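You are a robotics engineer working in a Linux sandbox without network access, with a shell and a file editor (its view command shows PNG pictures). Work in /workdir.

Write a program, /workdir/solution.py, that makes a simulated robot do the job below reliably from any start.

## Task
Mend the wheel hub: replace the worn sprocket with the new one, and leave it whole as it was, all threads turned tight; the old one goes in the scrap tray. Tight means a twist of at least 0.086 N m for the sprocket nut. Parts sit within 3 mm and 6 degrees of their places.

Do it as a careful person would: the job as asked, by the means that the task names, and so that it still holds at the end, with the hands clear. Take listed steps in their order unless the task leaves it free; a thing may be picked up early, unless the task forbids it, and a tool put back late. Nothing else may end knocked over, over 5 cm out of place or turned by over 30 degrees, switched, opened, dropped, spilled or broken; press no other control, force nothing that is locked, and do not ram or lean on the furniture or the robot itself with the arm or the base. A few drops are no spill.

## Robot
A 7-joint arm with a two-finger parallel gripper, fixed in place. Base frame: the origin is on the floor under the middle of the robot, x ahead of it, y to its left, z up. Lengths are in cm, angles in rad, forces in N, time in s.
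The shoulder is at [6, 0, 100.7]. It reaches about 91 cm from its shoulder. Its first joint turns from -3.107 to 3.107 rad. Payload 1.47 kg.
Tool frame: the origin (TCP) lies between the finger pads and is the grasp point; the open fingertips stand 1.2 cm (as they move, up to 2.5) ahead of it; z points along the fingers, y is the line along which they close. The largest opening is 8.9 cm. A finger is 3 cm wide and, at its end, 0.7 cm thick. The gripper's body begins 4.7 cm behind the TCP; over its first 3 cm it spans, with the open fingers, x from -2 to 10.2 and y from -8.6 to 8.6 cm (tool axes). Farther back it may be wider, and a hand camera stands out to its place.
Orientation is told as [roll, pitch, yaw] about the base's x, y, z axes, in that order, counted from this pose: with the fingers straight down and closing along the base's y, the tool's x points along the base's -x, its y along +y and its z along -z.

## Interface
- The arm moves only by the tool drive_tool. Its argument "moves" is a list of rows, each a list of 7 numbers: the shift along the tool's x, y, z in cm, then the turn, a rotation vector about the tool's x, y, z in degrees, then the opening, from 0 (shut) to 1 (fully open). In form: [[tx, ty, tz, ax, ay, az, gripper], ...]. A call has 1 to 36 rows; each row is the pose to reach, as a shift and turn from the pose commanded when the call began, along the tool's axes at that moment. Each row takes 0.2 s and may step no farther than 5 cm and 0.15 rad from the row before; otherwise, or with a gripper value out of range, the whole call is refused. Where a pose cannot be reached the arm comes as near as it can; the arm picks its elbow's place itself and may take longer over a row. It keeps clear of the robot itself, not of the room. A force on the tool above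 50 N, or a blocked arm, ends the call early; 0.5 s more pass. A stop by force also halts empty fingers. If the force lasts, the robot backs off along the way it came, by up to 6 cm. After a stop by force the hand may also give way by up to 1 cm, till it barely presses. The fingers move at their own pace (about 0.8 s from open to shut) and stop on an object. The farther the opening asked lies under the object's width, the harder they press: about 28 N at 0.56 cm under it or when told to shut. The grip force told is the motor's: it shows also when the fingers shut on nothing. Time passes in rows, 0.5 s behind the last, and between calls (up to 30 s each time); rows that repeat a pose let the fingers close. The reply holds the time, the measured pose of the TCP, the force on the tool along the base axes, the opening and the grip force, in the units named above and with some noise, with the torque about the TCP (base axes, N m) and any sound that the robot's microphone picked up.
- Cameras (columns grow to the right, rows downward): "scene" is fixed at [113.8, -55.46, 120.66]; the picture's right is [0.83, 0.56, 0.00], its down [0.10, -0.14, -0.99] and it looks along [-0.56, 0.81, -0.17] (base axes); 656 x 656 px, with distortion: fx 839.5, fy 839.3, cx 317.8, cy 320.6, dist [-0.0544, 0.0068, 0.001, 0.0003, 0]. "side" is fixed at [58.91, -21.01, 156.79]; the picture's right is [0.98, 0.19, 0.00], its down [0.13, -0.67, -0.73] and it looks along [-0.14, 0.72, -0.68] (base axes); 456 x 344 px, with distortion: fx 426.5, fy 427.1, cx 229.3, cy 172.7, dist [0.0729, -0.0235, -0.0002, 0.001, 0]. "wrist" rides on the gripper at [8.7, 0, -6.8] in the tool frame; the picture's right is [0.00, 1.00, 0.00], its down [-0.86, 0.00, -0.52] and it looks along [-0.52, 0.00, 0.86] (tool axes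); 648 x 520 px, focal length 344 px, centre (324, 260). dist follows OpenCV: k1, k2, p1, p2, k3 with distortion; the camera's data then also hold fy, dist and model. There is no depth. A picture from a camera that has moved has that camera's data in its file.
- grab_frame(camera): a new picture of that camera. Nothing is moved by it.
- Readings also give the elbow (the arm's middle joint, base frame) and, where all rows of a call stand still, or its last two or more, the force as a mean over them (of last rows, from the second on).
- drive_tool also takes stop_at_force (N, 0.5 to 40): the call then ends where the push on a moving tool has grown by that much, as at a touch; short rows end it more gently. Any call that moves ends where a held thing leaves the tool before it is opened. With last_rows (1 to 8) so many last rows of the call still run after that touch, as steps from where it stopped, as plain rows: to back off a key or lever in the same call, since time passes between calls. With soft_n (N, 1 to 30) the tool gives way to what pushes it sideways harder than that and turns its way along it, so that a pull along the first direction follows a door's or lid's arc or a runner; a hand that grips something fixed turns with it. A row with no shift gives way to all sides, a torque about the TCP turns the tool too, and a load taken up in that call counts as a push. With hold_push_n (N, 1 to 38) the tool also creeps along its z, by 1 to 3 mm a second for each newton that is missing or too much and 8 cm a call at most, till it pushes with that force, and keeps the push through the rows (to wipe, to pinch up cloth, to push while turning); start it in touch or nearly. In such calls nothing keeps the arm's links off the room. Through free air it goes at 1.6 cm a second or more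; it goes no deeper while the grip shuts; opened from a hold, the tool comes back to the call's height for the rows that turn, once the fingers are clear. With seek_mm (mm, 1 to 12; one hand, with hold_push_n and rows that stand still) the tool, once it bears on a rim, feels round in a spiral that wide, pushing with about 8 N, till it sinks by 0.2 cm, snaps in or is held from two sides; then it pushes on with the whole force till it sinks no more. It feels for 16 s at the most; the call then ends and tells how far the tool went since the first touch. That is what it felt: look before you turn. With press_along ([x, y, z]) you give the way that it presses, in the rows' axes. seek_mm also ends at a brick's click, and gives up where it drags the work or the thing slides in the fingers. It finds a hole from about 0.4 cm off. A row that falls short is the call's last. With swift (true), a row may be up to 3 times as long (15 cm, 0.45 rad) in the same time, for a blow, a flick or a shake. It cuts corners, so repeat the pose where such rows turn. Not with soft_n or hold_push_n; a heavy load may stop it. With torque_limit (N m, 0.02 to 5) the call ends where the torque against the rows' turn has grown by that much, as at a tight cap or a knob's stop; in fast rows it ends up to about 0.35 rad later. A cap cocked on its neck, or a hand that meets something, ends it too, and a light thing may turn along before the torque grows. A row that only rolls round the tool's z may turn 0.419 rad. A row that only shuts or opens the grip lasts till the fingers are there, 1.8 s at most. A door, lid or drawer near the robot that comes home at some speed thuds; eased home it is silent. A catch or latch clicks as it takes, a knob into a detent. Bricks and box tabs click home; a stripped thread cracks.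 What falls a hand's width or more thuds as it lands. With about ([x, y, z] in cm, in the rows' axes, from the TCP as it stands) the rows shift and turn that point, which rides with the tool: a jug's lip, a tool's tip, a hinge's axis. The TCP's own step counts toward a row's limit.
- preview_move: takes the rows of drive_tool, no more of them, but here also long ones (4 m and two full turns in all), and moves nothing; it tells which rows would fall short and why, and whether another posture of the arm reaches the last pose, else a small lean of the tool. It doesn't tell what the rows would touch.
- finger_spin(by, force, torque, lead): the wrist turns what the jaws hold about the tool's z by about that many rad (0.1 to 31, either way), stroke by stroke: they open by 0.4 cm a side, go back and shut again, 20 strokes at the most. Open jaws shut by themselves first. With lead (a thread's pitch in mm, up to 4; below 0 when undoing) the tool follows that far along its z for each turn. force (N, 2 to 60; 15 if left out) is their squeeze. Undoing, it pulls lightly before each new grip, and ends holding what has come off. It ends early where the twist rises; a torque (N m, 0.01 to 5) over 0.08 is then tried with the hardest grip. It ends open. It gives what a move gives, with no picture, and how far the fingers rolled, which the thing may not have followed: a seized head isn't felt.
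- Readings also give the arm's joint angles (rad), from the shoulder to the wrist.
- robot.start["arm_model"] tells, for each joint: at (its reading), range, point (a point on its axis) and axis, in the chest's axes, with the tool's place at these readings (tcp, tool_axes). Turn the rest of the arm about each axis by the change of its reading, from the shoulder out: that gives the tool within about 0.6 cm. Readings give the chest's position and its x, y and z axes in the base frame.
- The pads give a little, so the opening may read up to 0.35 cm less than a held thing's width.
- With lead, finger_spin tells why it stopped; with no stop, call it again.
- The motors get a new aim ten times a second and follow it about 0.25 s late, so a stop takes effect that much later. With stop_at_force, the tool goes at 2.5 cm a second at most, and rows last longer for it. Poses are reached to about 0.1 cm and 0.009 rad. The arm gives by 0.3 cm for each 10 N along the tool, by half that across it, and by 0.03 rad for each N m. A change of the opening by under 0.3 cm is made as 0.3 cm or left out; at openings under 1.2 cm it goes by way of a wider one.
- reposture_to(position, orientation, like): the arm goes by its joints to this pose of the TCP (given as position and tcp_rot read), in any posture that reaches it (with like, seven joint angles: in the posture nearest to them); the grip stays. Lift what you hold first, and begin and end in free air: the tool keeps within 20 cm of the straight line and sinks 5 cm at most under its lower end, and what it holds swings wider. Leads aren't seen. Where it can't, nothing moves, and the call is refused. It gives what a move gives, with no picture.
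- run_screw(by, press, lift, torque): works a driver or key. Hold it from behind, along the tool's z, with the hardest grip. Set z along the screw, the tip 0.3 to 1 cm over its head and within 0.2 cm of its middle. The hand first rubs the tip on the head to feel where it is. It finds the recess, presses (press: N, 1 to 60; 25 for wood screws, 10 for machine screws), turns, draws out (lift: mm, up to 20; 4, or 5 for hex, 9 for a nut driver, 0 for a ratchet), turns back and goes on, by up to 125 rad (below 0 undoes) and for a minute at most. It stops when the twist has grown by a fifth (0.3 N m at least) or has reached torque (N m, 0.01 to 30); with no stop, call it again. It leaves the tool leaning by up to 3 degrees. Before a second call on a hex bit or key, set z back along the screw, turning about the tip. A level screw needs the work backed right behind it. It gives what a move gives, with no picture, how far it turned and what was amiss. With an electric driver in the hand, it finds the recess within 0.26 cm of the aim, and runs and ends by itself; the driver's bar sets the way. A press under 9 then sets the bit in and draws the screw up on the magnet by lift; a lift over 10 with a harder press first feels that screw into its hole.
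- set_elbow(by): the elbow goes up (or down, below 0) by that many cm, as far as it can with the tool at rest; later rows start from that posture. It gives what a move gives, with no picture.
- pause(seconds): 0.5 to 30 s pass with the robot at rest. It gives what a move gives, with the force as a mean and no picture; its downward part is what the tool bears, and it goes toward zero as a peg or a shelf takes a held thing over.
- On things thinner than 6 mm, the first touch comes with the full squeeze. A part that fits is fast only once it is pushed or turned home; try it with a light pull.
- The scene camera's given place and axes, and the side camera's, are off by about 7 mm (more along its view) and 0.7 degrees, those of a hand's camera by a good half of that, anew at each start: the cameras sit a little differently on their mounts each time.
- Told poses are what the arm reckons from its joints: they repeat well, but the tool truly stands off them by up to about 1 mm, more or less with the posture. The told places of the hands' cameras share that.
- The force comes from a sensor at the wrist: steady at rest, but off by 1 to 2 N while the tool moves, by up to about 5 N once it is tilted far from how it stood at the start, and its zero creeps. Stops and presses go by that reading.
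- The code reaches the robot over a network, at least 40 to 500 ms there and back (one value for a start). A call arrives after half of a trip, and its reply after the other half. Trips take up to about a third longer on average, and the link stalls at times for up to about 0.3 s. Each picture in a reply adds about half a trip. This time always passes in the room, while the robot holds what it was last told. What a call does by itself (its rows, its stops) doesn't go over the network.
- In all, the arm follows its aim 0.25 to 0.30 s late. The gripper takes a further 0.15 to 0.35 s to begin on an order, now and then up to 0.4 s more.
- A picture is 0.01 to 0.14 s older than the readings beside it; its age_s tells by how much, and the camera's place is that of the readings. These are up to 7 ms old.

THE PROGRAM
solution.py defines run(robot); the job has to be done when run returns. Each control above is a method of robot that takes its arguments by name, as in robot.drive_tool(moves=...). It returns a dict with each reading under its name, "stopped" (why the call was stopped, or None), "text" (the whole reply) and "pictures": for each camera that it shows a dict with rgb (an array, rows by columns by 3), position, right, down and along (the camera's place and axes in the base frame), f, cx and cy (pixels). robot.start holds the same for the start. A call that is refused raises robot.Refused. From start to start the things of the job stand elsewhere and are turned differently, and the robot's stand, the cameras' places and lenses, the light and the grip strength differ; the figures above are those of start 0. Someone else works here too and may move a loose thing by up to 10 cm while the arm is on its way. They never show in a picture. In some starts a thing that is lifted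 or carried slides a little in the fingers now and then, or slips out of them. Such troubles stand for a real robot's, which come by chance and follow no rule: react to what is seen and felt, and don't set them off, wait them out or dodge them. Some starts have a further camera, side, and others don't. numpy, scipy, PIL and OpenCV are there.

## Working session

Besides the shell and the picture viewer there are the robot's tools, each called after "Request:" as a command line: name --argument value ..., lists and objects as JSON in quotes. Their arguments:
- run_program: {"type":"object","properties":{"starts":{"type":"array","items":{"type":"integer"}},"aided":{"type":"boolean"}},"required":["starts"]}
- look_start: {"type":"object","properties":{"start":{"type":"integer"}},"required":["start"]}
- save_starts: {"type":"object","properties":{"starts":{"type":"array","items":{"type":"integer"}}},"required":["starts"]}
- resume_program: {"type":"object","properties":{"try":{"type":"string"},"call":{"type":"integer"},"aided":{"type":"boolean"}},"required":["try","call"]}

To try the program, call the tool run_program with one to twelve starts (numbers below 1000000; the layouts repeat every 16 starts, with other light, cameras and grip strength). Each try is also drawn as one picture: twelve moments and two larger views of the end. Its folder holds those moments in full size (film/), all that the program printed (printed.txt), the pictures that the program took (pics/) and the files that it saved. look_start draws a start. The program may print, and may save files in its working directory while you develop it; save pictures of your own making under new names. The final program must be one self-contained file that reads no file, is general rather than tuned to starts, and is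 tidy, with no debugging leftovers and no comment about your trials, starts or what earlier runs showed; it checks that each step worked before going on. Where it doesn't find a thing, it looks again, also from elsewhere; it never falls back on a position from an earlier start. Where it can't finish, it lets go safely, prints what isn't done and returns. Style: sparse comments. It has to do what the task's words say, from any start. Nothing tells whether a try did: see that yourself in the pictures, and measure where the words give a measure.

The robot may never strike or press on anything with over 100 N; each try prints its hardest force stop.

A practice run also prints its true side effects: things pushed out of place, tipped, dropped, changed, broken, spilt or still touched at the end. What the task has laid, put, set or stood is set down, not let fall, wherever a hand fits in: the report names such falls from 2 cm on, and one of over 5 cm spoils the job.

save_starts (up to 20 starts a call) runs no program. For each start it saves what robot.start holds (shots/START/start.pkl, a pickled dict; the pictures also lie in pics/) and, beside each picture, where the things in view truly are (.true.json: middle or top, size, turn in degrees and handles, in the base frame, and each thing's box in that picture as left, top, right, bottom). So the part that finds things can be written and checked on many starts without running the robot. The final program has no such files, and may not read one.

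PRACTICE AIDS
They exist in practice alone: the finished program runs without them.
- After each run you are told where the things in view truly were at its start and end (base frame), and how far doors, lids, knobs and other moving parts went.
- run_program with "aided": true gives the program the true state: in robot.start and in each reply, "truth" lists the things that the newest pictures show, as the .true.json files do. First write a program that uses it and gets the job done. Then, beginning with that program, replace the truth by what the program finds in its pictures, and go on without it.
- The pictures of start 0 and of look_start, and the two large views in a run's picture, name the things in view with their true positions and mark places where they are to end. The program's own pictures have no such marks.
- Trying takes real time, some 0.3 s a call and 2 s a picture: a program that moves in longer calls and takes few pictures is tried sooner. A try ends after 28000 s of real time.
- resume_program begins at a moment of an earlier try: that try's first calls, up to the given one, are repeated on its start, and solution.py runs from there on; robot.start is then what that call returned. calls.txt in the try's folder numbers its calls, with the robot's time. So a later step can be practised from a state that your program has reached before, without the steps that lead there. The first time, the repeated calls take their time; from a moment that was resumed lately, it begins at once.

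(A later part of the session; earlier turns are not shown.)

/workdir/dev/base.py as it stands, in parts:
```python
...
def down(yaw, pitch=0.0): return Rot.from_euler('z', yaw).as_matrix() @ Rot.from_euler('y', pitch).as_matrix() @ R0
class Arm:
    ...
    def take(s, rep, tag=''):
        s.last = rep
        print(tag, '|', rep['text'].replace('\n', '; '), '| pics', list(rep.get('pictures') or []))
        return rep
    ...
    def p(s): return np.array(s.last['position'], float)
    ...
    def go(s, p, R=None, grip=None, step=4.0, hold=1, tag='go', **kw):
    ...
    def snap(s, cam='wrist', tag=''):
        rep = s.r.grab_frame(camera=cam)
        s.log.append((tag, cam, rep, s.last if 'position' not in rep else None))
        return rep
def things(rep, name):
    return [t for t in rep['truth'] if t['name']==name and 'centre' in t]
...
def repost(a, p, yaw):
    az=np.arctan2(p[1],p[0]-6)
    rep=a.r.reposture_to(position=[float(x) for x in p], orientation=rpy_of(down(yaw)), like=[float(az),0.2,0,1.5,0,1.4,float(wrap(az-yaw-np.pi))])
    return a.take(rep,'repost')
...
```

Request:
run_program --starts '[16,17,19,20,24,31]' --aided true

```text
start 16: the program ran to its end; ended at 47 s after 33 calls; force stops 0; side effects: none; picture: runs/006_start16/film.png
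truly, at the start (base frame, cm): new sprocket middle [52.7, 54.1, 81.5], turned 0.0 degrees; sprocket nut middle [62.4, 29.4, 90.3], turned -45.0 degrees; sprocket nut middle [58.3, 33.5, 90.3], turned -45.0 degrees; sprocket nut middle [54.2, 29.4, 90.3], turned -45.0 degrees; sprocket nut middle [58.3, 25.3, 90.3], turned -45.0 degrees; worn sprocket middle [58.3, 29.4, 89.5], turned -45.0 degrees; scrap tray top [38.5, 40.0, 80.4], turned -45.0 degrees
truly, at the end (base frame, cm): new sprocket middle [52.7, 54.1, 81.5], turned 0.0 degrees; sprocket nut middle [62.4, 29.4, 90.3], turned -45.0 degrees; sprocket nut middle [58.3, 33.5, 90.3], turned -45.0 degrees; sprocket nut middle [54.2, 29.4, 90.3], turned -45.0 degrees; sprocket nut middle [58.3, 25.3, 90.3], turned -45.0 degrees; worn sprocket middle [58.3, 29.4, 89.5], turned -45.0 degrees; scrap tray top [38.5, 40.0, 80.4], turned -45.0 degrees; scrap tray middle [38.5, 40.0, 81.5], turned -45.0 degrees; sprocket rest middle [52.7, 54.1, 80.6], turned -45.0 degrees; wheel hub leaflet middle [76.4, 62.8, 93.3], turned -43.0 degrees
 [ 0.01 -0.01  0.  ] [ 0.002   0.0046 -0.0025]
fine | clock: 40.7; position: [56.25, 31.43, 94.51]; tcp_rot: [0.0, 0.004, -2.632]; ft_force: [0.2, 0.0, -0.1]; wrist_torque: [-0.01, 0.03, 0.0]; grip_width: 8.89; grasp_force: 0.0; joint angles: [0.38, 0.438, 0.223, 1.534, -0.101, 1.178, 0.112]; joints allow a turn about the tool's z of: [3.142, -3.491]  
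ERR 0 [-0.05  0.03  0.01] [ 0.002  -0.0035 -0.0025]
fine | clock: 41.9; position: [56.26, 31.44, 94.5]; tcp_rot: [-0.002, 0.004, -2.632]; ft_force: [0.0, -0.2, -0.1]; wrist_torque: [0.03, 0.0, -0.01]; grip_width: 8.89; grasp_force: 0.0; joint angles: [0.38, 0.438, 0.223, 1.534, -0.101, 1.176, 0.112]; joints allow a turn about the tool's z of: [3.142, -3.491]  
ERR 1 [-0.04  0.04  0.  ] [ 0.0037 -0.0025 -0.0025]
fine | clock: 43.0; position: [56.38, 31.33, 94.5]; tcp_rot: [0.003, -0.009, -2.623]; ft_force: [0.0, 0.2, -0.3]; wrist_torque: [-0.04, 0.0, -0.01]; grip_width: 8.89; grasp_force: 0.1; joint angles: [0.382, 0.45, 0.222, 1.513, -0.106, 1.197, 0.103]; joints allow a turn about the tool's z of: [3.142, -3.491]  
ERR 2 [ 0.08 -0.07  0.  ] [-0.007   0.0064  0.0065]
fine | clock: 44.1; position: [56.24, 31.38, 94.46]; tcp_rot: [-0.002, 0.003, -2.632]; ft_force: [-0.1, -0.1, -0.1]; wrist_torque: [0.01, -0.02, 0.0]; grip_width: 8.89; grasp_force: 0.0; joint angles: [0.38, 0.438, 0.223, 1.534, -0.101, 1.178, 0.112]; joints allow a turn about the tool's z of: [3.142, -3.665]  
ERR 3 [-0.06 -0.02 -0.04] [ 0.0032 -0.0016 -0.0025]
down | clock: 45.2; position: [56.27, 31.43, 94.05]; tcp_rot: [-0.002, 0.003, -2.632]; ft_force: [0.4, 0.0, -0.2]; wrist_torque: [0.0, 0.05, 0.0]; grip_width: 8.89; grasp_force: 0.0; joint angles: [0.38, 0.443, 0.223, 1.541, -0.101, 1.166, 0.112]; joints allow a turn about the tool's z of: [3.142, -3.665]  
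DOWN [ 0.03  0.05 -0.41]
down | clock: 46.3; position: [56.27, 31.44, 93.49]; tcp_rot: [-0.002, 0.003, -2.632]; ft_force: [0.0, -0.1, -0.1]; wrist_torque: [0.0, -0.01, 0.0]; grip_width: 8.89; grasp_force: 0.0; joint angles: [0.38, 0.447, 0.222, 1.552, -0.103, 1.152, 0.113]; joints allow a turn about the tool's z of: [3.142, -3.665]  
DOWN [ 0.    0.01 -0.56]
down | clock: 47.4; position: [56.27, 31.44, 93.02]; tcp_rot: [-0.002, 0.003, -2.632]; ft_force: [0.0, 0.0, -0.1]; wrist_torque: [-0.01, 0.0, 0.0]; grip_width: 8.89; grasp_force: 0.0; joint angles: [0.38, 0.45, 0.222, 1.56, -0.105, 1.14, 0.113]; joints allow a turn about the tool's z of: [3.142, -3.665]  
DOWN [ 0.    0.   -0.47]

start 17: the program ran to its end; ended at 46 s after 33 calls; force stops 0; side effects: none; picture: runs/006_start17/film.png
truly, at the start (base frame, cm): new sprocket middle [60.5, 1.2, 81.5], turned -43.0 degrees; sprocket nut middle [49.9, -23.4, 90.3], turned -90.0 degrees; sprocket nut middle [49.9, -17.6, 90.3], turned -90.0 degrees; sprocket nut middle [44.1, -17.6, 90.3], turned -90.0 degrees; sprocket nut middle [44.1, -23.4, 90.3], turned -90.0 degrees; worn sprocket middle [47.0, -20.5, 89.5], turned -90.0 degrees; scrap tray top [40.5, 1.0, 80.4], turned -90.0 degrees; scrap tray middle [40.5, 1.0, 81.5], turned -90.0 degrees
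truly, at the end (base frame, cm): new sprocket middle [60.5, 1.2, 81.5], turned -43.0 degrees; sprocket nut middle [49.9, -23.4, 90.3], turned -90.0 degrees; sprocket nut middle [49.9, -17.6, 90.3], turned -90.0 degrees; sprocket nut middle [44.1, -17.6, 90.3], turned -90.0 degrees; sprocket nut middle [44.1, -23.4, 90.3], turned -90.0 degrees; worn sprocket middle [47.0, -20.5, 89.5], turned -90.0 degrees; scrap tray top [40.5, 1.0, 80.4], turned -90.0 degrees; scrap tray middle [40.5, 1.0, 81.5], turned -90.0 degrees; sprocket rest middle [60.5, 1.2, 80.6], turned -88.0 degrees; wheel hub leaflet middle [85.0, -11.2, 93.3], turned -90.0 degrees
6 -0.06  0.  ] [ 0.0027  0.0009 -0.0059]
fine | clock: 39.3; position: [44.9, -18.46, 94.5]; tcp_rot: [-0.003, 0.007, 2.679]; ft_force: [0.5, 0.2, 0.0]; wrist_torque: [-0.02, 0.07, 0.01]; grip_width: 8.9; grasp_force: 0.0; joint angles: [-0.82, -0.117, 0.363, 2.231, 0.054, 1.016, -0.024]; joints allow a turn about the tool's z of: [3.142, -2.967]  
ERR 0 [-0.1   0.04  0.  ] [-0.0004 -0.0076  0.0011]
fine | clock: 40.3; position: [45.03, -18.47, 94.52]; tcp_rot: [-0.002, -0.002, 2.681]; ft_force: [0.1, 0.0, 0.0]; wrist_torque: [0.0, 0.02, 0.0]; grip_width: 8.9; grasp_force: 0.2; joint angles: [-0.819, -0.106, 0.367, 2.217, 0.047, 1.026, -0.019]; joints allow a turn about the tool's z of: [3.142, -2.967]  
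ERR 1 [0.03 0.03 0.02] [0.0027 0.0009 0.0031]
fine | clock: 41.4; position: [45.01, -18.51, 94.52]; tcp_rot: [0.007, 0.0, 2.672]; ft_force: [0.0, 0.1, 0.4]; wrist_torque: [-0.02, 0.0, 0.0]; grip_width: 8.9; grasp_force: 0.0; joint angles: [-0.819, -0.108, 0.368, 2.218, 0.038, 1.025, -0.002]; joints allow a turn about the tool's z of: [3.142, -2.967]  
ERR 2 [ 0.01 -0.01  0.02] [-0.0063  0.0031 -0.0059]
fine | clock: 42.5; position: [45.04, -18.54, 94.51]; tcp_rot: [-0.002, -0.001, 2.681]; ft_force: [-0.2, 0.0, 0.2]; wrist_torque: [0.01, -0.02, 0.01]; grip_width: 8.9; grasp_force: 0.1; joint angles: [-0.819, -0.106, 0.365, 2.217, 0.047, 1.026, -0.019]; joints allow a turn about the tool's z of: [3.142, -2.967]  
ERR 3 [ 0.04 -0.04  0.01] [0.0022 0.     0.0031]
down | clock: 43.5; position: [45.04, -18.53, 93.97]; tcp_rot: [-0.002, -0.001, 2.681]; ft_force: [0.2, 0.0, 0.1]; wrist_torque: [0.0, 0.02, 0.01]; grip_width: 8.9; grasp_force: 0.1; joint angles: [-0.819, -0.098, 0.365, 2.225, 0.044, 1.011, -0.017]; joints allow a turn about the tool's z of: [3.142, -2.967]  
DOWN [ 0.    0.01 -0.54]
down | clock: 44.6; position: [45.04, -18.56, 93.52]; tcp_rot: [-0.002, -0.001, 2.681]; ft_force: [-0.1, 0.1, 0.4]; wrist_torque: [-0.01, -0.01, 0.01]; grip_width: 8.9; grasp_force: 0.0; joint angles: [-0.817, -0.093, 0.365, 2.232, 0.042, 0.997, -0.016]; joints allow a turn about the tool's z of: [3.142, -2.967]  
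DOWN [ 0.   -0.03 -0.45]
down | clock: 45.7; position: [45.01, -18.55, 92.99]; tcp_rot: [-0.002, -0.001, 2.681]; ft_force: [0.2, -0.1, 0.2]; wrist_torque: [0.01, 0.03, 0.01]; grip_width: 8.9; grasp_force: 0.0; joint angles: [-0.817, -0.087, 0.365, 2.243, 0.04, 0.981, -0.014]; joints allow a turn about the tool's z of: [3.142, -2.967]  
DOWN [-0.03  0.01 -0.53]

start 19: the program ran to its end; ended at 44 s after 33 calls; force stops 0; side effects: none; picture: runs/006_start19/film.png
truly, at the start (base frame, cm): new sprocket middle [56.2, 43.5, 81.5], turned 0.0 degrees; sprocket nut middle [66.0, 18.8, 90.3], turned -45.0 degrees; sprocket nut middle [61.9, 22.9, 90.3], turned -45.0 degrees; sprocket nut middle [57.8, 18.8, 90.3], turned -45.0 degrees; sprocket nut middle [61.9, 14.7, 90.3], turned -45.0 degrees; worn sprocket middle [61.9, 18.8, 89.5], turned -45.0 degrees; scrap tray top [42.1, 29.4, 80.4], turned -45.0 degrees
truly, at the end (base frame, cm): new sprocket middle [56.2, 43.5, 81.5], turned 0.0 degrees; sprocket nut middle [66.0, 18.8, 90.3], turned -45.0 degrees; sprocket nut middle [61.9, 22.9, 90.3], turned -45.0 degrees; sprocket nut middle [57.8, 18.8, 90.3], turned -45.0 degrees; sprocket nut middle [61.9, 14.7, 90.3], turned -45.0 degrees; worn sprocket middle [61.9, 18.8, 89.5], turned -45.0 degrees; scrap tray top [42.1, 29.4, 80.4], turned -45.0 degrees; scrap tray middle [42.1, 29.4, 81.5], turned -45.0 degrees; sprocket rest middle [56.2, 43.5, 80.6], turned -45.0 degrees; wheel hub leaflet middle [83.7, 48.9, 93.3], turned -38.0 degrees
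06 -0.08 -0.01] [ 0.0047 -0.0016  0.0002]
fine | clock: 37.5; position: [59.83, 20.83, 94.61]; tcp_rot: [0.003, 0.0, -2.817]; ft_force: [0.3, -0.1, -0.1]; wrist_torque: [0.01, 0.05, 0.0]; grip_width: 8.88; grasp_force: 0.0; joint angles: [0.18, 0.386, 0.229, 1.607, -0.098, 1.159, 0.108]; joints allow a turn about the tool's z of: [3.142, -3.316]  
ERR 0 [-0.07  0.03  0.11] [-0.0028 -0.001   0.0002]
fine | clock: 38.5; position: [59.94, 20.81, 94.45]; tcp_rot: [0.003, -0.002, -2.817]; ft_force: [0.4, -0.2, -0.7]; wrist_torque: [0.03, 0.06, 0.01]; grip_width: 8.88; grasp_force: 0.1; joint angles: [0.18, 0.391, 0.229, 1.606, -0.098, 1.159, 0.106]; joints allow a turn about the tool's z of: [3.142, -3.316]  
ERR 1 [ 0.04  0.01 -0.05] [-0.0035  0.0009  0.0002]
fine | clock: 39.5; position: [59.93, 20.81, 94.44]; tcp_rot: [0.003, -0.002, -2.817]; ft_force: [0.5, -0.2, -0.7]; wrist_torque: [0.03, 0.07, 0.0]; grip_width: 8.88; grasp_force: 0.0; joint angles: [0.18, 0.391, 0.229, 1.606, -0.098, 1.159, 0.106]; joints allow a turn about the tool's z of: [3.142, -3.316]  
ERR 2 [ 0.03  0.01 -0.06] [-0.0035  0.0009  0.0002]
fine | clock: 40.5; position: [59.82, 20.8, 94.53]; tcp_rot: [-0.004, 0.003, -2.817]; ft_force: [0.1, 0.0, -0.6]; wrist_torque: [0.0, 0.02, 0.0]; grip_width: 8.88; grasp_force: 0.1; joint angles: [0.176, 0.382, 0.23, 1.616, -0.089, 1.15, 0.101]; joints allow a turn about the tool's z of: [3.142, -3.316]  
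ERR 3 [-0.08  0.    0.03] [ 0.0047 -0.0016  0.0002]
down | clock: 41.6; position: [59.83, 20.83, 94.09]; tcp_rot: [-0.004, 0.003, -2.817]; ft_force: [0.1, 0.3, -0.1]; wrist_torque: [-0.04, 0.02, 0.02]; grip_width: 8.88; grasp_force: 0.1; joint angles: [0.176, 0.386, 0.23, 1.625, -0.091, 1.138, 0.103]; joints allow a turn about the tool's z of: [3.142, -3.316]  
DOWN [ 0.01  0.03 -0.44]
down | clock: 42.6; position: [59.84, 20.84, 93.55]; tcp_rot: [-0.004, 0.003, -2.817]; ft_force: [0.3, -0.1, 0.1]; wrist_torque: [0.01, 0.06, 0.02]; grip_width: 8.88; grasp_force: 0.1; joint angles: [0.176, 0.391, 0.229, 1.634, -0.093, 1.126, 0.103]; joints allow a turn about the tool's z of: [3.142, -3.316]  
DOWN [ 0.01  0.01 -0.54]
down | clock: 43.6; position: [59.87, 20.83, 93.01]; tcp_rot: [-0.004, 0.003, -2.817]; ft_force: [0.3, 0.1, -0.1]; wrist_torque: [-0.01, 0.05, 0.01]; grip_width: 8.88; grasp_force: 0.0; joint angles: [0.176, 0.396, 0.229, 1.641, -0.093, 1.112, 0.105]; joints allow a turn about the tool's z of: [3.142, -3.665]  
DOWN [ 0.03 -0.01 -0.54]

start 20: the program ran to its end; ended at 43 s after 33 calls; force stops 0; side effects: none; picture: runs/006_start20/film.png
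truly, at the start (base frame, cm): new sprocket middle [49.1, 57.6, 81.5], turned 0.0 degrees; sprocket nut middle [58.9, 32.9, 90.3], turned -45.0 degrees; sprocket nut middle [54.8, 37.0, 90.3], turned -45.0 degrees; sprocket nut middle [50.7, 32.9, 90.3], turned -45.0 degrees; sprocket nut middle [54.8, 28.8, 90.3], turned -45.0 degrees; worn sprocket middle [54.8, 32.9, 89.5], turned -45.0 degrees; scrap tray top [35.0, 43.5, 80.4], turned -45.0 degrees
truly, at the end (base frame, cm): new sprocket middle [49.1, 57.6, 81.5], turned 0.0 degrees; sprocket nut middle [58.9, 32.9, 90.3], turned -45.0 degrees; sprocket nut middle [54.8, 37.0, 90.3], turned -45.0 degrees; sprocket nut middle [50.7, 32.9, 90.3], turned -45.0 degrees; sprocket nut middle [54.8, 28.8, 90.3], turned -45.0 degrees; worn sprocket middle [54.8, 32.9, 89.5], turned -45.0 degrees; scrap tray top [35.0, 43.5, 80.4], turned -45.0 degrees; scrap tray middle [35.0, 43.5, 81.5], turned -45.0 degrees; sprocket rest middle [49.1, 57.6, 80.6], turned -45.0 degrees; wheel hub leaflet middle [73.5, 68.6, 93.3], turned -47.0 degrees
z of: [3.142, -3.316]  
ERR 3 [ 0.06 -0.02 -0.03] [ 0.0041  0.0064 -0.0016]
fine | clock: 36.9; position: [52.78, 34.91, 94.5]; tcp_rot: [0.005, -0.005, -2.541]; ft_force: [0.1, 0.0, -0.3]; wrist_torque: [-0.01, 0.01, 0.0]; grip_width: 8.88; grasp_force: 0.2; joint angles: [0.436, 0.415, 0.255, 1.569, -0.117, 1.176, 0.115]; joints allow a turn about the tool's z of: [3.142, -3.665]  
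ERR 0 [-0.02  0.01  0.  ] [-0.0069  0.0013  0.0074]
fine | clock: 37.9; position: [52.78, 34.89, 94.49]; tcp_rot: [0.0, 0.002, -2.55]; ft_force: [0.2, -0.2, -0.1]; wrist_torque: [0.03, 0.01, 0.01]; grip_width: 8.88; grasp_force: 0.1; joint angles: [0.433, 0.41, 0.255, 1.58, -0.11, 1.166, 0.12]; joints allow a turn about the tool's z of: [3.142, -3.665]  
ERR 1 [-0.02 -0.01 -0.01] [ 0.0011 -0.0017 -0.0016]
fine | clock: 38.9; position: [52.78, 34.9, 94.5]; tcp_rot: [0.0, 0.002, -2.55]; ft_force: [0.3, -0.2, 0.0]; wrist_torque: [0.03, 0.04, 0.01]; grip_width: 8.88; grasp_force: 0.0; joint angles: [0.433, 0.41, 0.255, 1.58, -0.11, 1.166, 0.12]; joints allow a turn about the tool's z of: [3.142, -3.665]  
ERR 2 [-0.02  0.    0.  ] [ 0.0011 -0.0017 -0.0016]
fine | clock: 39.9; position: [52.78, 34.9, 94.5]; tcp_rot: [0.0, 0.002, -2.55]; ft_force: [0.3, -0.2, -0.3]; wrist_torque: [0.03, 0.04, 0.01]; grip_width: 8.88; grasp_force: 0.1; joint angles: [0.433, 0.41, 0.255, 1.58, -0.11, 1.166, 0.12]; joints allow a turn about the tool's z of: [3.142, -3.665]  
ERR 3 [-0.02  0.    0.  ] [ 0.0011 -0.0017 -0.0016]
down | clock: 40.9; position: [52.81, 34.94, 94.03]; tcp_rot: [0.0, 0.002, -2.55]; ft_force: [0.2, -0.1, -0.2]; wrist_torque: [0.02, 0.01, -0.01]; grip_width: 8.88; grasp_force: 0.0; joint angles: [0.433, 0.414, 0.253, 1.587, -0.112, 1.154, 0.12]; joints allow a turn about the tool's z of: [3.142, -3.665]  
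DOWN [ 0.03  0.04 -0.47]
down | clock: 41.8; position: [52.77, 34.91, 93.51]; tcp_rot: [0.0, 0.0, -2.55]; ft_force: [0.2, 0.0, -0.1]; wrist_torque: [0.02, 0.02, 0.0]; grip_width: 8.88; grasp_force: 0.1; joint angles: [0.433, 0.417, 0.253, 1.597, -0.112, 1.141, 0.122]; joints allow a turn about the tool's z of: [3.142, -3.665]  
DOWN [-0.04 -0.03 -0.52]
down | clock: 42.8; position: [52.8, 34.94, 92.97]; tcp_rot: [0.0, 0.002, -2.55]; ft_force: [0.4, -0.2, 0.0]; wrist_torque: [0.03, 0.06, 0.0]; grip_width: 8.88; grasp_force: 0.1; joint angles: [0.435, 0.422, 0.253, 1.604, -0.113, 1.127, 0.122]; joints allow a turn about the tool's z of: [3.142, -3.665]  
DOWN [ 0.03  0.03 -0.54]

start 24: the program ran to its end; ended at 42 s after 33 calls; force stops 0; side effects: none; picture: runs/006_start24/film.png
truly, at the start (base frame, cm): new sprocket middle [56.2, 50.6, 81.5], turned 0.0 degrees; sprocket nut middle [66.0, 25.8, 90.3], turned -45.0 degrees; sprocket nut middle [61.9, 29.9, 90.3], turned -45.0 degrees; sprocket nut middle [57.8, 25.8, 90.3], turned -45.0 degrees; sprocket nut middle [61.9, 21.7, 90.3], turned -45.0 degrees; worn sprocket middle [61.9, 25.8, 89.5], turned -45.0 degrees; scrap tray top [42.1, 36.4, 80.4], turned -45.0 degrees; scrap tray middle [42.1, 36.4, 81.5], turned -45.0 degrees
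truly, at the end (base frame, cm): new sprocket middle [56.2, 50.6, 81.5], turned 0.0 degrees; sprocket nut middle [66.0, 25.8, 90.3], turned -45.0 degrees; sprocket nut middle [61.9, 29.9, 90.3], turned -45.0 degrees; sprocket nut middle [57.8, 25.8, 90.3], turned -45.0 degrees; sprocket nut middle [61.9, 21.7, 90.3], turned -45.0 degrees; worn sprocket middle [61.9, 25.8, 89.5], turned -45.0 degrees; scrap tray top [42.1, 36.4, 80.4], turned -45.0 degrees; scrap tray middle [42.1, 36.4, 81.5], turned -45.0 degrees; sprocket rest middle [56.2, 50.6, 80.6], turned -45.0 degrees; wheel hub leaflet middle [83.2, 57.4, 93.3], turned -44.0 degrees
R 3 [-0.01  0.03 -0.03] [ 0.0102 -0.003   0.0022]
fine | clock: 36.5; position: [59.88, 27.84, 94.54]; tcp_rot: [0.002, -0.003, -2.712]; ft_force: [-0.3, 0.0, 0.7]; wrist_torque: [0.0, -0.04, -0.01]; grip_width: 8.87; grasp_force: 0.0; joint angles: [0.349, 0.49, 0.169, 1.447, -0.086, 1.213, 0.099]; joints allow a turn about the tool's z of: [3.142, -3.316]  
ERR 0 [-0.02  0.04  0.04] [-0.0031  0.0019 -0.0028]
fine | clock: 37.5; position: [59.88, 27.77, 94.47]; tcp_rot: [0.002, -0.005, -2.712]; ft_force: [-0.3, 0.0, 0.5]; wrist_torque: [0.01, -0.04, -0.01]; grip_width: 8.87; grasp_force: 0.1; joint angles: [0.347, 0.494, 0.169, 1.445, -0.086, 1.215, 0.099]; joints allow a turn about the tool's z of: [3.142, -3.316]  
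ERR 1 [-0.02 -0.03 -0.03] [-0.0039  0.0037 -0.0028]
fine | clock: 38.5; position: [59.87, 27.75, 94.47]; tcp_rot: [0.0, 0.003, -2.712]; ft_force: [-0.1, 0.2, 0.3]; wrist_torque: [-0.04, -0.01, 0.0]; grip_width: 8.87; grasp_force: 0.0; joint angles: [0.346, 0.485, 0.169, 1.459, -0.084, 1.201, 0.098]; joints allow a turn about the tool's z of: [3.142, -3.316]  
ERR 2 [-0.03 -0.05 -0.03] [ 0.0013 -0.0027 -0.0028]
fine | clock: 39.5; position: [59.98, 27.85, 94.58]; tcp_rot: [0.0, 0.003, -2.704]; ft_force: [-0.1, 0.2, 0.4]; wrist_torque: [-0.04, -0.02, 0.0]; grip_width: 8.87; grasp_force: 0.1; joint angles: [0.346, 0.489, 0.171, 1.452, -0.086, 1.204, 0.089]; joints allow a turn about the tool's z of: [3.142, -3.316]  
ERR 3 [0.08 0.05 0.08] [ 0.0013 -0.0027  0.0052]
down | clock: 40.4; position: [59.96, 27.83, 94.07]; tcp_rot: [0.0, 0.003, -2.704]; ft_force: [-0.1, 0.3, 0.0]; wrist_torque: [-0.04, -0.01, 0.01]; grip_width: 8.87; grasp_force: 0.1; joint angles: [0.346, 0.492, 0.171, 1.461, -0.086, 1.192, 0.091]; joints allow a turn about the tool's z of: [3.142, -3.316]  
DOWN [-0.02 -0.02 -0.51]
down | clock: 41.4; position: [59.96, 27.86, 93.55]; tcp_rot: [0.0, 0.003, -2.704]; ft_force: [0.0, 0.0, 0.3]; wrist_torque: [0.0, 0.0, -0.01]; grip_width: 8.87; grasp_force: 0.1; joint angles: [0.346, 0.496, 0.169, 1.471, -0.087, 1.178, 0.091]; joints allow a turn about the tool's z of: [3.142, -3.316]  
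DOWN [ 0.    0.03 -0.52]
down | clock: 42.4; position: [59.98, 27.84, 93.07]; tcp_rot: [0.0, 0.003, -2.704]; ft_force: [0.0, 0.3, 0.1]; wrist_torque: [-0.05, 0.0, 0.0]; grip_width: 8.87; grasp_force: 0.0; joint angles: [0.346, 0.499, 0.169, 1.48, -0.087, 1.166, 0.093]; joints allow a turn about the tool's z of: [3.142, -3.491]  
DOWN [ 0.02 -0.02 -0.48]

start 31: the program ran to its end; ended at 42 s after 33 calls; force stops 0; side effects: none; picture: runs/006_start31/film.png
truly, at the start (base frame, cm): new sprocket middle [4.0, 60.5, 81.5], turned 45.0 degrees; sprocket nut middle [28.4, 49.9, 90.3], turned 0.0 degrees; sprocket nut middle [22.6, 49.9, 90.3], turned 0.0 degrees; sprocket nut middle [22.6, 44.1, 90.3], turned 0.0 degrees; sprocket nut middle [28.4, 44.1, 90.3], turned 0.0 degrees; worn sprocket middle [25.5, 47.0, 89.5], turned 0.0 degrees; scrap tray top [4.0, 40.5, 80.4], turned 0.0 degrees; scrap tray middle [4.0, 40.5, 81.5], turned 0.0 degrees
truly, at the end (base frame, cm): new sprocket middle [4.0, 60.5, 81.5], turned 45.0 degrees; sprocket nut middle [28.4, 49.9, 90.3], turned 0.0 degrees; sprocket nut middle [22.6, 49.9, 90.3], turned 0.0 degrees; sprocket nut middle [22.6, 44.1, 90.3], turned 0.0 degrees; sprocket nut middle [28.4, 44.1, 90.3], turned 0.0 degrees; worn sprocket middle [25.5, 47.0, 89.5], turned 0.0 degrees; scrap tray top [4.0, 40.5, 80.4], turned 0.0 degrees; scrap tray middle [4.0, 40.5, 81.5], turned 0.0 degrees; sprocket rest middle [4.0, 60.5, 80.6], turned 0.0 degrees; wheel hub leaflet middle [28.4, 82.5, 93.3], turned -4.0 degrees
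]  
ERR 3 [-0.01 -0.05  0.04] [-0.0028  0.0011  0.0061]
fine | clock: 35.9; position: [23.46, 49.06, 94.49]; tcp_rot: [0.0, -0.002, -1.968]; ft_force: [-0.3, 0.2, -0.1]; wrist_torque: [-0.04, -0.03, 0.01]; grip_width: 8.87; grasp_force: 0.0; joint angles: [0.78, 0.211, 0.485, 1.871, -0.112, 1.087, 0.136]; joints allow a turn about the tool's z of: [2.967, -3.665]  
ERR 0 [-0.04  0.06 -0.01] [-0.0018  0.0008 -0.0039]
fine | clock: 36.9; position: [23.53, 49.03, 94.49]; tcp_rot: [0.003, 0.005, -1.96]; ft_force: [-0.2, 0.6, 0.2]; wrist_torque: [-0.1, -0.02, 0.0]; grip_width: 8.87; grasp_force: 0.0; joint angles: [0.778, 0.206, 0.485, 1.88, -0.113, 1.077, 0.129]; joints allow a turn about the tool's z of: [2.967, -3.665]  
ERR 1 [ 0.03  0.03 -0.01] [ 0.0035 -0.0047  0.0041]
fine | clock: 37.9; position: [23.46, 48.98, 94.46]; tcp_rot: [0.0, -0.002, -1.969]; ft_force: [-0.1, 0.5, 0.1]; wrist_torque: [-0.09, 0.0, 0.0]; grip_width: 8.87; grasp_force: 0.1; joint angles: [0.78, 0.209, 0.485, 1.874, -0.11, 1.086, 0.134]; joints allow a turn about the tool's z of: [2.967, -3.665]  
ERR 2 [-0.04 -0.02 -0.04] [-0.0018  0.0008 -0.0049]
fine | clock: 38.9; position: [23.54, 49.04, 94.47]; tcp_rot: [0.0, -0.002, -1.96]; ft_force: [0.1, 0.3, -0.5]; wrist_torque: [-0.05, 0.01, 0.0]; grip_width: 8.87; grasp_force: 0.0; joint angles: [0.778, 0.213, 0.485, 1.871, -0.112, 1.087, 0.126]; joints allow a turn about the tool's z of: [2.967, -3.665]  
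ERR 3 [ 0.04  0.04 -0.03] [-0.0018  0.0008  0.0041]
down | clock: 39.9; position: [23.57, 48.94, 93.99]; tcp_rot: [0.0, -0.003, -1.96]; ft_force: [0.1, 0.2, -0.1]; wrist_torque: [-0.04, 0.01, 0.01]; grip_width: 8.87; grasp_force: 0.1; joint angles: [0.778, 0.215, 0.483, 1.881, -0.113, 1.075, 0.127]; joints allow a turn about the tool's z of: [2.967, -3.665]  
DOWN [ 0.03 -0.1  -0.48]
down | clock: 40.9; position: [23.59, 49.0, 93.48]; tcp_rot: [0.0, -0.002, -1.96]; ft_force: [0.2, 0.1, 0.0]; wrist_torque: [-0.01, 0.02, 0.01]; grip_width: 8.87; grasp_force: 0.1; joint angles: [0.778, 0.222, 0.483, 1.888, -0.117, 1.061, 0.129]; joints allow a turn about the tool's z of: [2.967, -3.665]  
DOWN [ 0.02  0.06 -0.51]
down | clock: 41.9; position: [23.51, 48.92, 92.93]; tcp_rot: [0.0, -0.003, -1.96]; ft_force: [0.0, -0.1, 0.2]; wrist_torque: [0.01, 0.01, 0.0]; grip_width: 8.87; grasp_force: 0.0; joint angles: [0.78, 0.225, 0.483, 1.901, -0.12, 1.047, 0.133]; joints allow a turn about the tool's z of: [2.967, -3.665]  
DOWN [-0.08 -0.08 -0.55]
```

```bash
cd /workdir; ls -l --time-style=full-iso runs/*/printed.txt | tail -6; grep -h "ERR\|DOWN" runs/*start16/printed.txt runs/*start31/printed.txt; grep -h "zero" runs/*start16/printed.txt | cut -c1-90; grep -h "repost\|reach" runs/0{06,07,08,09,10,11}*/printed.txt | cut -c1-330
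```

```text
-rw-r--r-- 1 agent agent 8973 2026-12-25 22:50:35.706867003 +0000 runs/006_start16/printed.txt
-rw-r--r-- 1 agent agent 8950 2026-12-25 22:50:54.566867799 +0000 runs/006_start17/printed.txt
-rw-r--r-- 1 agent agent 8977 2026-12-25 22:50:31.634866831 +0000 runs/006_start19/printed.txt
-rw-r--r-- 1 agent agent 8949 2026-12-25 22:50:27.006866636 +0000 runs/006_start20/printed.txt
-rw-r--r-- 1 agent agent 8987 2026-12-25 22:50:56.518867881 +0000 runs/006_start24/printed.txt
-rw-r--r-- 1 agent agent 8992 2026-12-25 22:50:30.930866802 +0000 runs/006_start31/printed.txt
ERR 0 [-0.05  0.   -0.01] [ 0.0003  0.0036 -0.0025]
ERR 1 [0.06 0.02 0.  ] [ 0.0003  0.0036 -0.0025]
ERR 2 [-0.03  0.    0.02] [ 0.0007 -0.0053  0.0065]
ERR 3 [-0.04 -0.01 -0.03] [ 0.0003  0.0036 -0.0025]
ERR 0 [-0.01  0.01 -0.04] [-0.0079 -0.0044 -0.0025]
ERR 1 [0.04 0.   0.02] [ 0.0007  0.005  -0.0025]
ERR 2 [0.04 0.   0.02] [ 0.0025 -0.0044  0.0065]
ERR 3 [ 0.01 -0.01  0.  ] [ 0.002   0.0046 -0.0025]
ERR 0 [-0.05  0.03  0.01] [ 0.002  -0.0035 -0.0025]
ERR 1 [-0.04  0.04  0.  ] [ 0.0037 -0.0025 -0.0025]
ERR 2 [ 0.08 -0.07  0.  ] [-0.007   0.0064  0.0065]
ERR 3 [-0.06 -0.02 -0.04] [ 0.0032 -0.0016 -0.0025]
DOWN [ 0.03  0.05 -0.41]
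DOWN [ 0.    0.01 -0.56]
DOWN [ 0.    0.   -0.47]
ERR 0 [-0.07 -0.04  0.04] [-0.0037  0.0015 -0.0029]
ERR 1 [0.01 0.02 0.04] [ 0.0026 -0.0043  0.0061]
ERR 2 [ 0.06 -0.05 -0.06] [-0.0037  0.0015 -0.0029]
ERR 3 [-0.02  0.04  0.05] [ 0.0031 -0.0056 -0.0029]
ERR 0 [-0.07 -0.04 -0.07] [-0.0046  0.0019  0.0051]
ERR 1 [0.04 0.01 0.02] [ 0.0106  0.0021 -0.0029]
ERR 2 [0.04 0.03 0.03] [-0.0028  0.0012 -0.0029]
ERR 3 [-0.01 -0.05  0.04] [-0.0028  0.0011  0.0061]
ERR 0 [-0.04  0.06 -0.01] [-0.0018  0.0008 -0.0039]
ERR 1 [ 0.03  0.03 -0.01] [ 0.0035 -0.0047  0.0041]
ERR 2 [-0.04 -0.02 -0.04] [-0.0018  0.0008 -0.0049]
ERR 3 [ 0.04  0.04 -0.03] [-0.0018  0.0008  0.0041]
DOWN [ 0.03 -0.1  -0.48]
DOWN [ 0.02  0.06 -0.51]
DOWN [-0.08 -0.08 -0.55]
zero | clock: 28.2; position: [58.37, 29.31, 95.51]; tcp_rot: [0.002, 0.005, -2.632]; ft_f
zero | clock: 29.3; position: [58.38, 29.31, 95.5]; tcp_rot: [0.002, 0.004, -2.632]; ft_fo
zero | clock: 30.4; position: [58.37, 29.31, 95.5]; tcp_rot: [0.002, 0.005, -2.632]; ft_fo
repost | clock: 3.8; position: [58.38, 29.45, 109.48]; tcp_rot: [0.0, 0.0, -2.629]; ft_force: [0.0, 0.2, -0.1]; wrist_torque: [-0.01, 0.0, -0.02]; grip_width: 8.89; grasp_force: 0.1; joint angles: [0.513, 0.513, -0.003, 0.977, 0.002, 1.651, -0.002]  
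repost | clock: 3.3; position: [46.98, -20.52, 109.48]; tcp_rot: [-0.002, -0.003, 2.676]; ft_force: [-0.1, -0.1, 0.1]; wrist_torque: [0.01, -0.02, 0.0]; grip_width: 8.9; grasp_force: 0.1; joint angles: [-0.48, -0.063, 0.014, 1.744, 0.003, 1.464, 0.0]  
repost | clock: 3.4; position: [61.88, 18.83, 109.45]; tcp_rot: [0.0, 0.0, -2.814]; ft_force: [0.2, 0.1, -0.3]; wrist_torque: [0.0, 0.03, 0.01]; grip_width: 8.88; grasp_force: 0.0; joint angles: [0.314, 0.452, 0.017, 1.07, -0.007, 1.62, 0.002]  
repost | clock: 3.6; position: [54.82, 32.94, 109.56]; tcp_rot: [-0.002, 0.0, -2.546]; ft_force: [0.2, -0.3, -0.3]; wrist_torque: [0.04, 0.04, 0.0]; grip_width: 8.88; grasp_force: 0.0; joint angles: [0.599, 0.45, -0.009, 1.072, 0.005, 1.621, -0.003]  
repost | clock: 3.4; position: [61.95, 25.78, 109.45]; tcp_rot: [-0.002, -0.002, -2.707]; ft_force: [-0.2, -0.2, 0.0]; wrist_torque: [0.04, -0.03, 0.01]; grip_width: 8.87; grasp_force: 0.0; joint angles: [0.442, 0.616, -0.021, 0.812, 0.014, 1.716, -0.009]  
repost | clock: 2.4; position: [25.51, 47.04, 109.57]; tcp_rot: [-0.002, -0.002, -1.969]; ft_force: [-0.3, -0.1, -0.1]; wrist_torque: [0.01, -0.04, -0.01]; grip_width: 8.87; grasp_force: 0.1; joint angles: [1.155, 0.115, 0.023, 1.534, -0.002, 1.494, 0.005]  grep: runs/007*/printed.txt: No such file or directory
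grep: runs/008*/printed.txt: No such file or directory
grep: runs/009*/printed.txt: No such file or directory
grep: runs/010*/printed.txt: No such file or directory
grep: runs/011*/printed.txt: No such file or directory
```

```bash
cd /workdir; cat >> dev/base.py <<'EOF'
LOG=open('log.txt','w')
def log(*x): print(*x,file=LOG,flush=True)
def _take(s, rep, tag=''):
    s.last=rep
    log(f"{tag:10s} t={rep['clock']} p={rep['position']} r={rep['tcp_rot']} F={rep.get('mean force',rep['ft_force'])} T={rep['wrist_torque']} w={rep['grip_width']} g={rep['grasp_force']} j7={rep['joint angles'][6]}",{k:v for k,v in rep.items() if k not in ('clock','position','tcp_rot','ft_force','mean force','wrist_torque','grip_width','grasp_force','joint angles','elbow','chest position','chest axes','text','truth','pictures','stopped') and not k.startswith('joints allow')}, (rep['stopped'] or '')[:150]); return rep
Arm.take=_take
EOF
cat dev/base.py > solution.py; cat >> solution.py <<'EOF'
def info(a,name,tag=''):
    rep=a.snap(tag=tag); a.log[-1]+=(a.last,); t=things(rep,name)
    t=min(t,key=lambda t:np.linalg.norm(np.array(t['centre'])-a.p)) if t else None; log('   ',t); return t
def fine(a,p,R,tol=0.04):
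    for k in range(4):
        if k and np.linalg.norm((a.p-p)[:2])<tol: break
        a.go(p,R,tag='fine')
def run(robot):
    a = Arm(robot)
    hub = np.array(things(robot.start,'worn sprocket')[0]['centre'])
    nuts = [np.array(t['centre']) for t in things(robot.start,'sprocket nut')]
    repost(a, hub+[0,0,18], np.pi)
    n=nuts[0]
    a.go(n+[0,0,5], down(np.pi), grip=0.3, hold=3)
    for d in (0,10,20,30,45):
        Y=np.pi+np.radians(d)
        fine(a,n+[0,0,2.4], down(Y))
        a.go(a.p,a.R,grip=0,hold=6,tag=f'grip{d}'); info(a,'sprocket nut')
        a.go(a.p,a.R,grip=0.3,hold=4)
    a.go(n+[0,0,8])
    parks=[np.array([42+4*k,-32,0.]) for k in range(4)]
    for n,pk in zip(nuts,parks):
        Y=np.pi+np.radians(30)
        a.go(n+[0,0,5], down(Y), grip=0.3, hold=1)
        fine(a,n+[0,0,2.3], down(Y))
        for k in range(5):
            rep=a.take(robot.finger_spin(by=-31, lead=-1.25, torque=0.3),'spin')
            if rep['stopped']: break
        a.grip=0
        a.go(a.p+[0,0,1.5]); info(a,'sprocket nut')
        a.go(pk+[0,0,a.p[2]], down(Y))
        a.go(pk+[0,0,84], down(Y))
        a.go(pk+[0,0,82], down(Y), step=0.1, stop_at_force=2, tag='set')
        a.go(a.p,a.R,grip=0.3,hold=4); info(a,'sprocket nut')
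        a.go(a.p+[0,0,3],grip=1); info(a,'sprocket nut')
        a.go(pk+[0,0,96]); info(a,'sprocket nut')
    pickle.dump(a.log, open('log.pkl','wb'))
EOF
```

```text
(no output)
```

Request:
run_program --starts '[14]' --aided true

```text
start 14: the program ran to its end; ended at 829 s after 92 calls; force stops 0; side effects: none; picture: runs/007_start14/film.png
truly, at the start (base frame, cm): new sprocket middle [60.5, 6.0, 81.5], turned -45.0 degrees; sprocket nut middle [49.9, -18.4, 90.3], turned -90.0 degrees; sprocket nut middle [49.9, -12.6, 90.3], turned -90.0 degrees; sprocket nut middle [44.1, -12.6, 90.3], turned -90.0 degrees; sprocket nut middle [44.1, -18.4, 90.3], turned -90.0 degrees; worn sprocket middle [47.0, -15.5, 89.5], turned -90.0 degrees; scrap tray top [40.5, 6.0, 80.4], turned -90.0 degrees; scrap tray middle [40.5, 6.0, 81.5], turned -90.0 degrees; sprocket rest middle [60.5, 6.0, 80.6], turned -90.0 degrees
truly, at the end (base frame, cm): new sprocket middle [60.5, 6.0, 81.5], turned -45.0 degrees; sprocket nut middle [42.1, -31.9, 80.5], turned -60.0 degrees; sprocket nut middle [46.0, -31.9, 80.5], turned -121.0 degrees; sprocket nut middle [49.9, -31.9, 80.5], turned -120.0 degrees; sprocket nut middle [54.1, -31.9, 80.5], turned -120.0 degrees; worn sprocket middle [47.0, -15.5, 89.5], turned -90.0 degrees; scrap tray top [40.5, 6.0, 80.4], turned -90.0 degrees; wheel hub leaflet middle [83.3, -8.7, 93.3], turned -95.0 degrees; sprocket rest middle [60.5, 6.0, 80.6], turned -90.0 degrees; wire hook middle [84.3, -57.6, 80.2], turned -90.0 degrees; scrap tray middle [40.5, 6.0, 81.5], turned -90.0 degrees
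```

```bash
cd /workdir; grep -v "^go\|^fine" runs/007*/log.txt | sed "s/'size'.*'yaw'/yaw/; s/'name': //" | cut -c1-230; tail -1 runs/007*/calls.txt
```

```text
repost     t=4.0 p=[46.98, -15.49, 107.5] r=[-0.002, -0.005, -3.14] F=[0.0, 0.2, -0.3] T=[-0.03, 0.0, 0.0] w=8.88 g=0.1 j7=-0.368 {} 
grip0      t=10.8 p=[49.85, -18.43, 92.68] r=[0.005, -0.005, 3.133] F=[0.22, -2.26, -0.06] T=[-0.03, -0.05, 0.0] w=1.31 g=28.0 j7=-0.382 {} 
    {'sprocket nut', 'centre': [49.9, -18.4, 90.3], yaw: -90.0, 'tilt': 0, 'foot_top_z': [89.8, 90.8]}
grip10     t=20.3 p=[49.85, -18.47, 92.66] r=[0.002, 0.002, -2.978] F=[0.57, -1.72, -0.01] T=[-0.03, 0.01, 0.0] w=1.31 g=28.0 j7=-0.56 {} 
    {'sprocket nut', 'centre': [49.9, -18.4, 90.3], yaw: -81.0, 'tilt': 0, 'foot_top_z': [89.8, 90.9]}
grip20     t=26.5 p=[49.91, -18.43, 92.74] r=[0.0, 0.0, -2.794] F=[0.85, -1.3, -0.03] T=[0.02, -0.07, 0.01] w=1.31 g=28.0 j7=-0.744 {} 
    {'sprocket nut', 'centre': [49.9, -18.4, 90.3], yaw: -69.0, 'tilt': 0, 'foot_top_z': [89.8, 90.9]}
grip30     t=32.7 p=[49.92, -18.42, 92.7] r=[0.002, 0.0, -2.622] F=[0.62, -1.3, -0.02] T=[0.03, -0.03, 0.01] w=1.31 g=27.5 j7=-0.915 {} 
    {'sprocket nut', 'centre': [49.9, -18.4, 90.3], yaw: -59.0, 'tilt': 0, 'foot_top_z': [89.8, 90.9]}
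grip45     t=39.0 p=[49.93, -18.43, 92.69] r=[0.002, 0.0, -2.349] F=[0.49, -0.57, 0.02] T=[0.03, -0.03, -0.02] w=1.45 g=28.0 j7=-1.185 {} 
    {'sprocket nut', 'centre': [49.9, -18.4, 90.3], yaw: -43.0, 'tilt': 0, 'foot_top_z': [89.8, 90.9]}
spin       t=119.9 p=[49.9, -18.46, 92.92] r=[0.004, 0.009, -0.878] F=[-0.13, -0.03, 0.04] T=[0.04, -0.02, 0.01] w=2.23 g=0.1 j7=-2.674 {'fingers rolled': -17.453, 'strokes': 7} 
spin       t=192.8 p=[49.88, -18.42, 93.16] r=[-0.004, 0.026, -0.878] F=[0.04, 0.01, -0.07] T=[-0.02, 0.01, -0.01] w=2.12 g=0.1 j7=-2.677 {'fingers rolled': -15.708, 'strokes': 6} 
spin       t=223.1 p=[50.0, -18.49, 93.83] r=[-0.004, 0.021, -0.874] F=[0.3, 0.0, -0.1] T=[0.0, 0.03, -0.01] w=1.31 g=27.8 j7=-2.677 {'fingers rolled': -6.283, 'strokes': 3} it has come off its thread and is still held
    {'sprocket nut', 'centre': [49.9, -18.4, 93.1], yaw: 40.0, 'tilt': 2, 'foot_top_z': [92.5, 93.7]}
set        t=233.0 p=[42.06, -31.99, 82.74] r=[0.001, 0.005, -2.616] F=[-0.1, 0.1, 0.2] T=[-0.01, -0.02, 0.0] w=1.31 g=27.6 j7=-1.333 {'stopped in row 15': "the force on the tool changed by as much as was asked; the commanded pose
    {'sprocket nut', 'centre': [42.1, -31.9, 80.5], yaw: -60.0, 'tilt': 0, 'foot_top_z': [80.0, 81.0]}
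    {'sprocket nut', 'centre': [42.1, -31.9, 80.5], yaw: -60.0, 'tilt': 0, 'foot_top_z': [80.0, 81.0]}
    {'sprocket nut', 'centre': [44.1, -18.4, 90.3], yaw: -90.0, 'tilt': 0, 'foot_top_z': [89.8, 90.8]}
spin       t=316.7 p=[49.91, -12.65, 92.88] r=[-0.005, -0.012, -0.878] F=[-0.24, 0.02, -0.05] T=[0.03, -0.05, -0.01] w=2.39 g=0.1 j7=-2.531 {'fingers rolled': -17.453, 'strokes': 7} 
spin       t=388.8 p=[49.84, -12.61, 93.16] r=[0.003, -0.007, -0.7] F=[-0.08, -0.02, 0.04] T=[0.02, -0.02, -0.01] w=2.39 g=0.2 j7=-2.719 {'fingers rolled': -15.882, 'strokes': 6} 
spin       t=418.8 p=[49.9, -12.71, 93.78] r=[0.002, -0.005, -0.873] F=[-0.1, -0.1, -0.1] T=[0.03, -0.03, -0.01] w=1.47 g=27.7 j7=-2.548 {'fingers rolled': -6.109, 'strokes': 3} it has come off its thread and is still held
    {'sprocket nut', 'centre': [49.9, -12.6, 93.1], yaw: -21.0, 'tilt': 1, 'foot_top_z': [92.6, 93.6]}
set        t=428.8 p=[45.98, -32.0, 82.71] r=[0.002, 0.0, -2.619] F=[-0.2, 0.1, 0.4] T=[0.0, -0.03, 0.0] w=1.31 g=28.2 j7=-1.309 {'stopped in row 16': "the force on the tool changed by as much as was asked; the commanded pose now 
    {'sprocket nut', 'centre': [46.0, -31.9, 80.5], yaw: -121.0, 'tilt': 0, 'foot_top_z': [80.0, 81.0]}
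    {'sprocket nut', 'centre': [46.0, -31.9, 80.5], yaw: -121.0, 'tilt': 0, 'foot_top_z': [80.0, 81.0]}
    {'sprocket nut', 'centre': [44.1, -18.4, 90.3], yaw: -90.0, 'tilt': 0, 'foot_top_z': [89.8, 90.8]}
spin       t=500.4 p=[44.05, -12.56, 92.92] r=[-0.012, -0.011, -0.702] F=[0.13, -0.03, 0.23] T=[0.03, 0.01, 0.0] w=2.39 g=0.0 j7=-2.676 {'fingers rolled': -14.486, 'strokes': 6} 
spin       t=572.4 p=[44.11, -12.65, 93.22] r=[-0.002, -0.024, -0.705] F=[0.0, -0.13, 0.16] T=[0.03, -0.02, 0.01] w=2.39 g=0.2 j7=-2.665 {'fingers rolled': -15.708, 'strokes': 6} 
spin       t=615.7 p=[44.02, -12.58, 93.99] r=[-0.004, -0.018, -0.705] F=[0.0, -0.2, 0.1] T=[0.03, -0.01, 0.0] w=1.31 g=27.8 j7=-2.662 {'fingers rolled': -9.425, 'strokes': 4} it has come off its thread and is still held
    {'sprocket nut', 'centre': [44.1, -12.6, 93.1], yaw: -11.0, 'tilt': 2, 'foot_top_z': [92.6, 93.7]}
set        t=625.6 p=[49.96, -31.99, 82.92] r=[-0.002, 0.002, -2.616] F=[0.2, 0.1, 0.7] T=[-0.02, 0.02, 0.01] w=1.29 g=28.1 j7=-1.344 {'stopped in row 13': "the force on the tool changed by as much as was asked; the commanded pose
    {'sprocket nut', 'centre': [49.9, -31.9, 80.5], yaw: -120.0, 'tilt': 0, 'foot_top_z': [80.0, 81.0]}
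    {'sprocket nut', 'centre': [49.9, -31.9, 80.5], yaw: -120.0, 'tilt': 0, 'foot_top_z': [80.0, 81.0]}
    {'sprocket nut', 'centre': [49.9, -31.9, 80.5], yaw: -120.0, 'tilt': 0, 'foot_top_z': [80.0, 81.0]}
spin       t=709.9 p=[44.06, -18.38, 92.95] r=[-0.003, 0.011, -0.866] F=[0.04, -0.02, 0.2] T=[0.01, 0.0, 0.0] w=2.39 g=0.0 j7=-2.686 {'fingers rolled': -17.453, 'strokes': 7} 
spin       t=782.5 p=[44.12, -18.46, 93.25] r=[-0.005, 0.004, -0.864] F=[0.09, 0.0, 0.31] T=[-0.01, -0.03, 0.01] w=2.32 g=0.1 j7=-2.686 {'fingers rolled': -15.708, 'strokes': 6} 
spin       t=813.0 p=[44.07, -18.48, 93.91] r=[-0.012, 0.005, -0.869] F=[0.2, -0.1, 0.2] T=[0.0, -0.01, 0.0] w=1.29 g=27.8 j7=-2.674 {'fingers rolled': -6.283, 'strokes': 3} it has come off its thread and is still held
    {'sprocket nut', 'centre': [44.1, -18.4, 93.1], yaw: -20.0, 'tilt': 1, 'foot_top_z': [92.6, 93.6]}
set        t=823.1 p=[54.08, -32.01, 82.84] r=[0.007, 0.001, -2.623] F=[0.3, 0.3, 0.6] T=[-0.04, 0.0, 0.01] w=1.29 g=27.8 j7=-1.288 {'stopped in row 15': "the force on the tool changed by as much as was asked; the commanded pose n
    {'sprocket nut', 'centre': [54.1, -31.9, 80.5], yaw: -120.0, 'tilt': 0, 'foot_top_z': [80.0, 81.0]}
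    {'sprocket nut', 'centre': [54.1, -31.9, 80.5], yaw: -120.0, 'tilt': 0, 'foot_top_z': [80.0, 81.0]}
    {'sprocket nut', 'centre': [54.1, -31.9, 80.5], yaw: -120.0, 'tilt': 0, 'foot_top_z': [80.0, 81.0]}
92 829.0 s grab_frame
```

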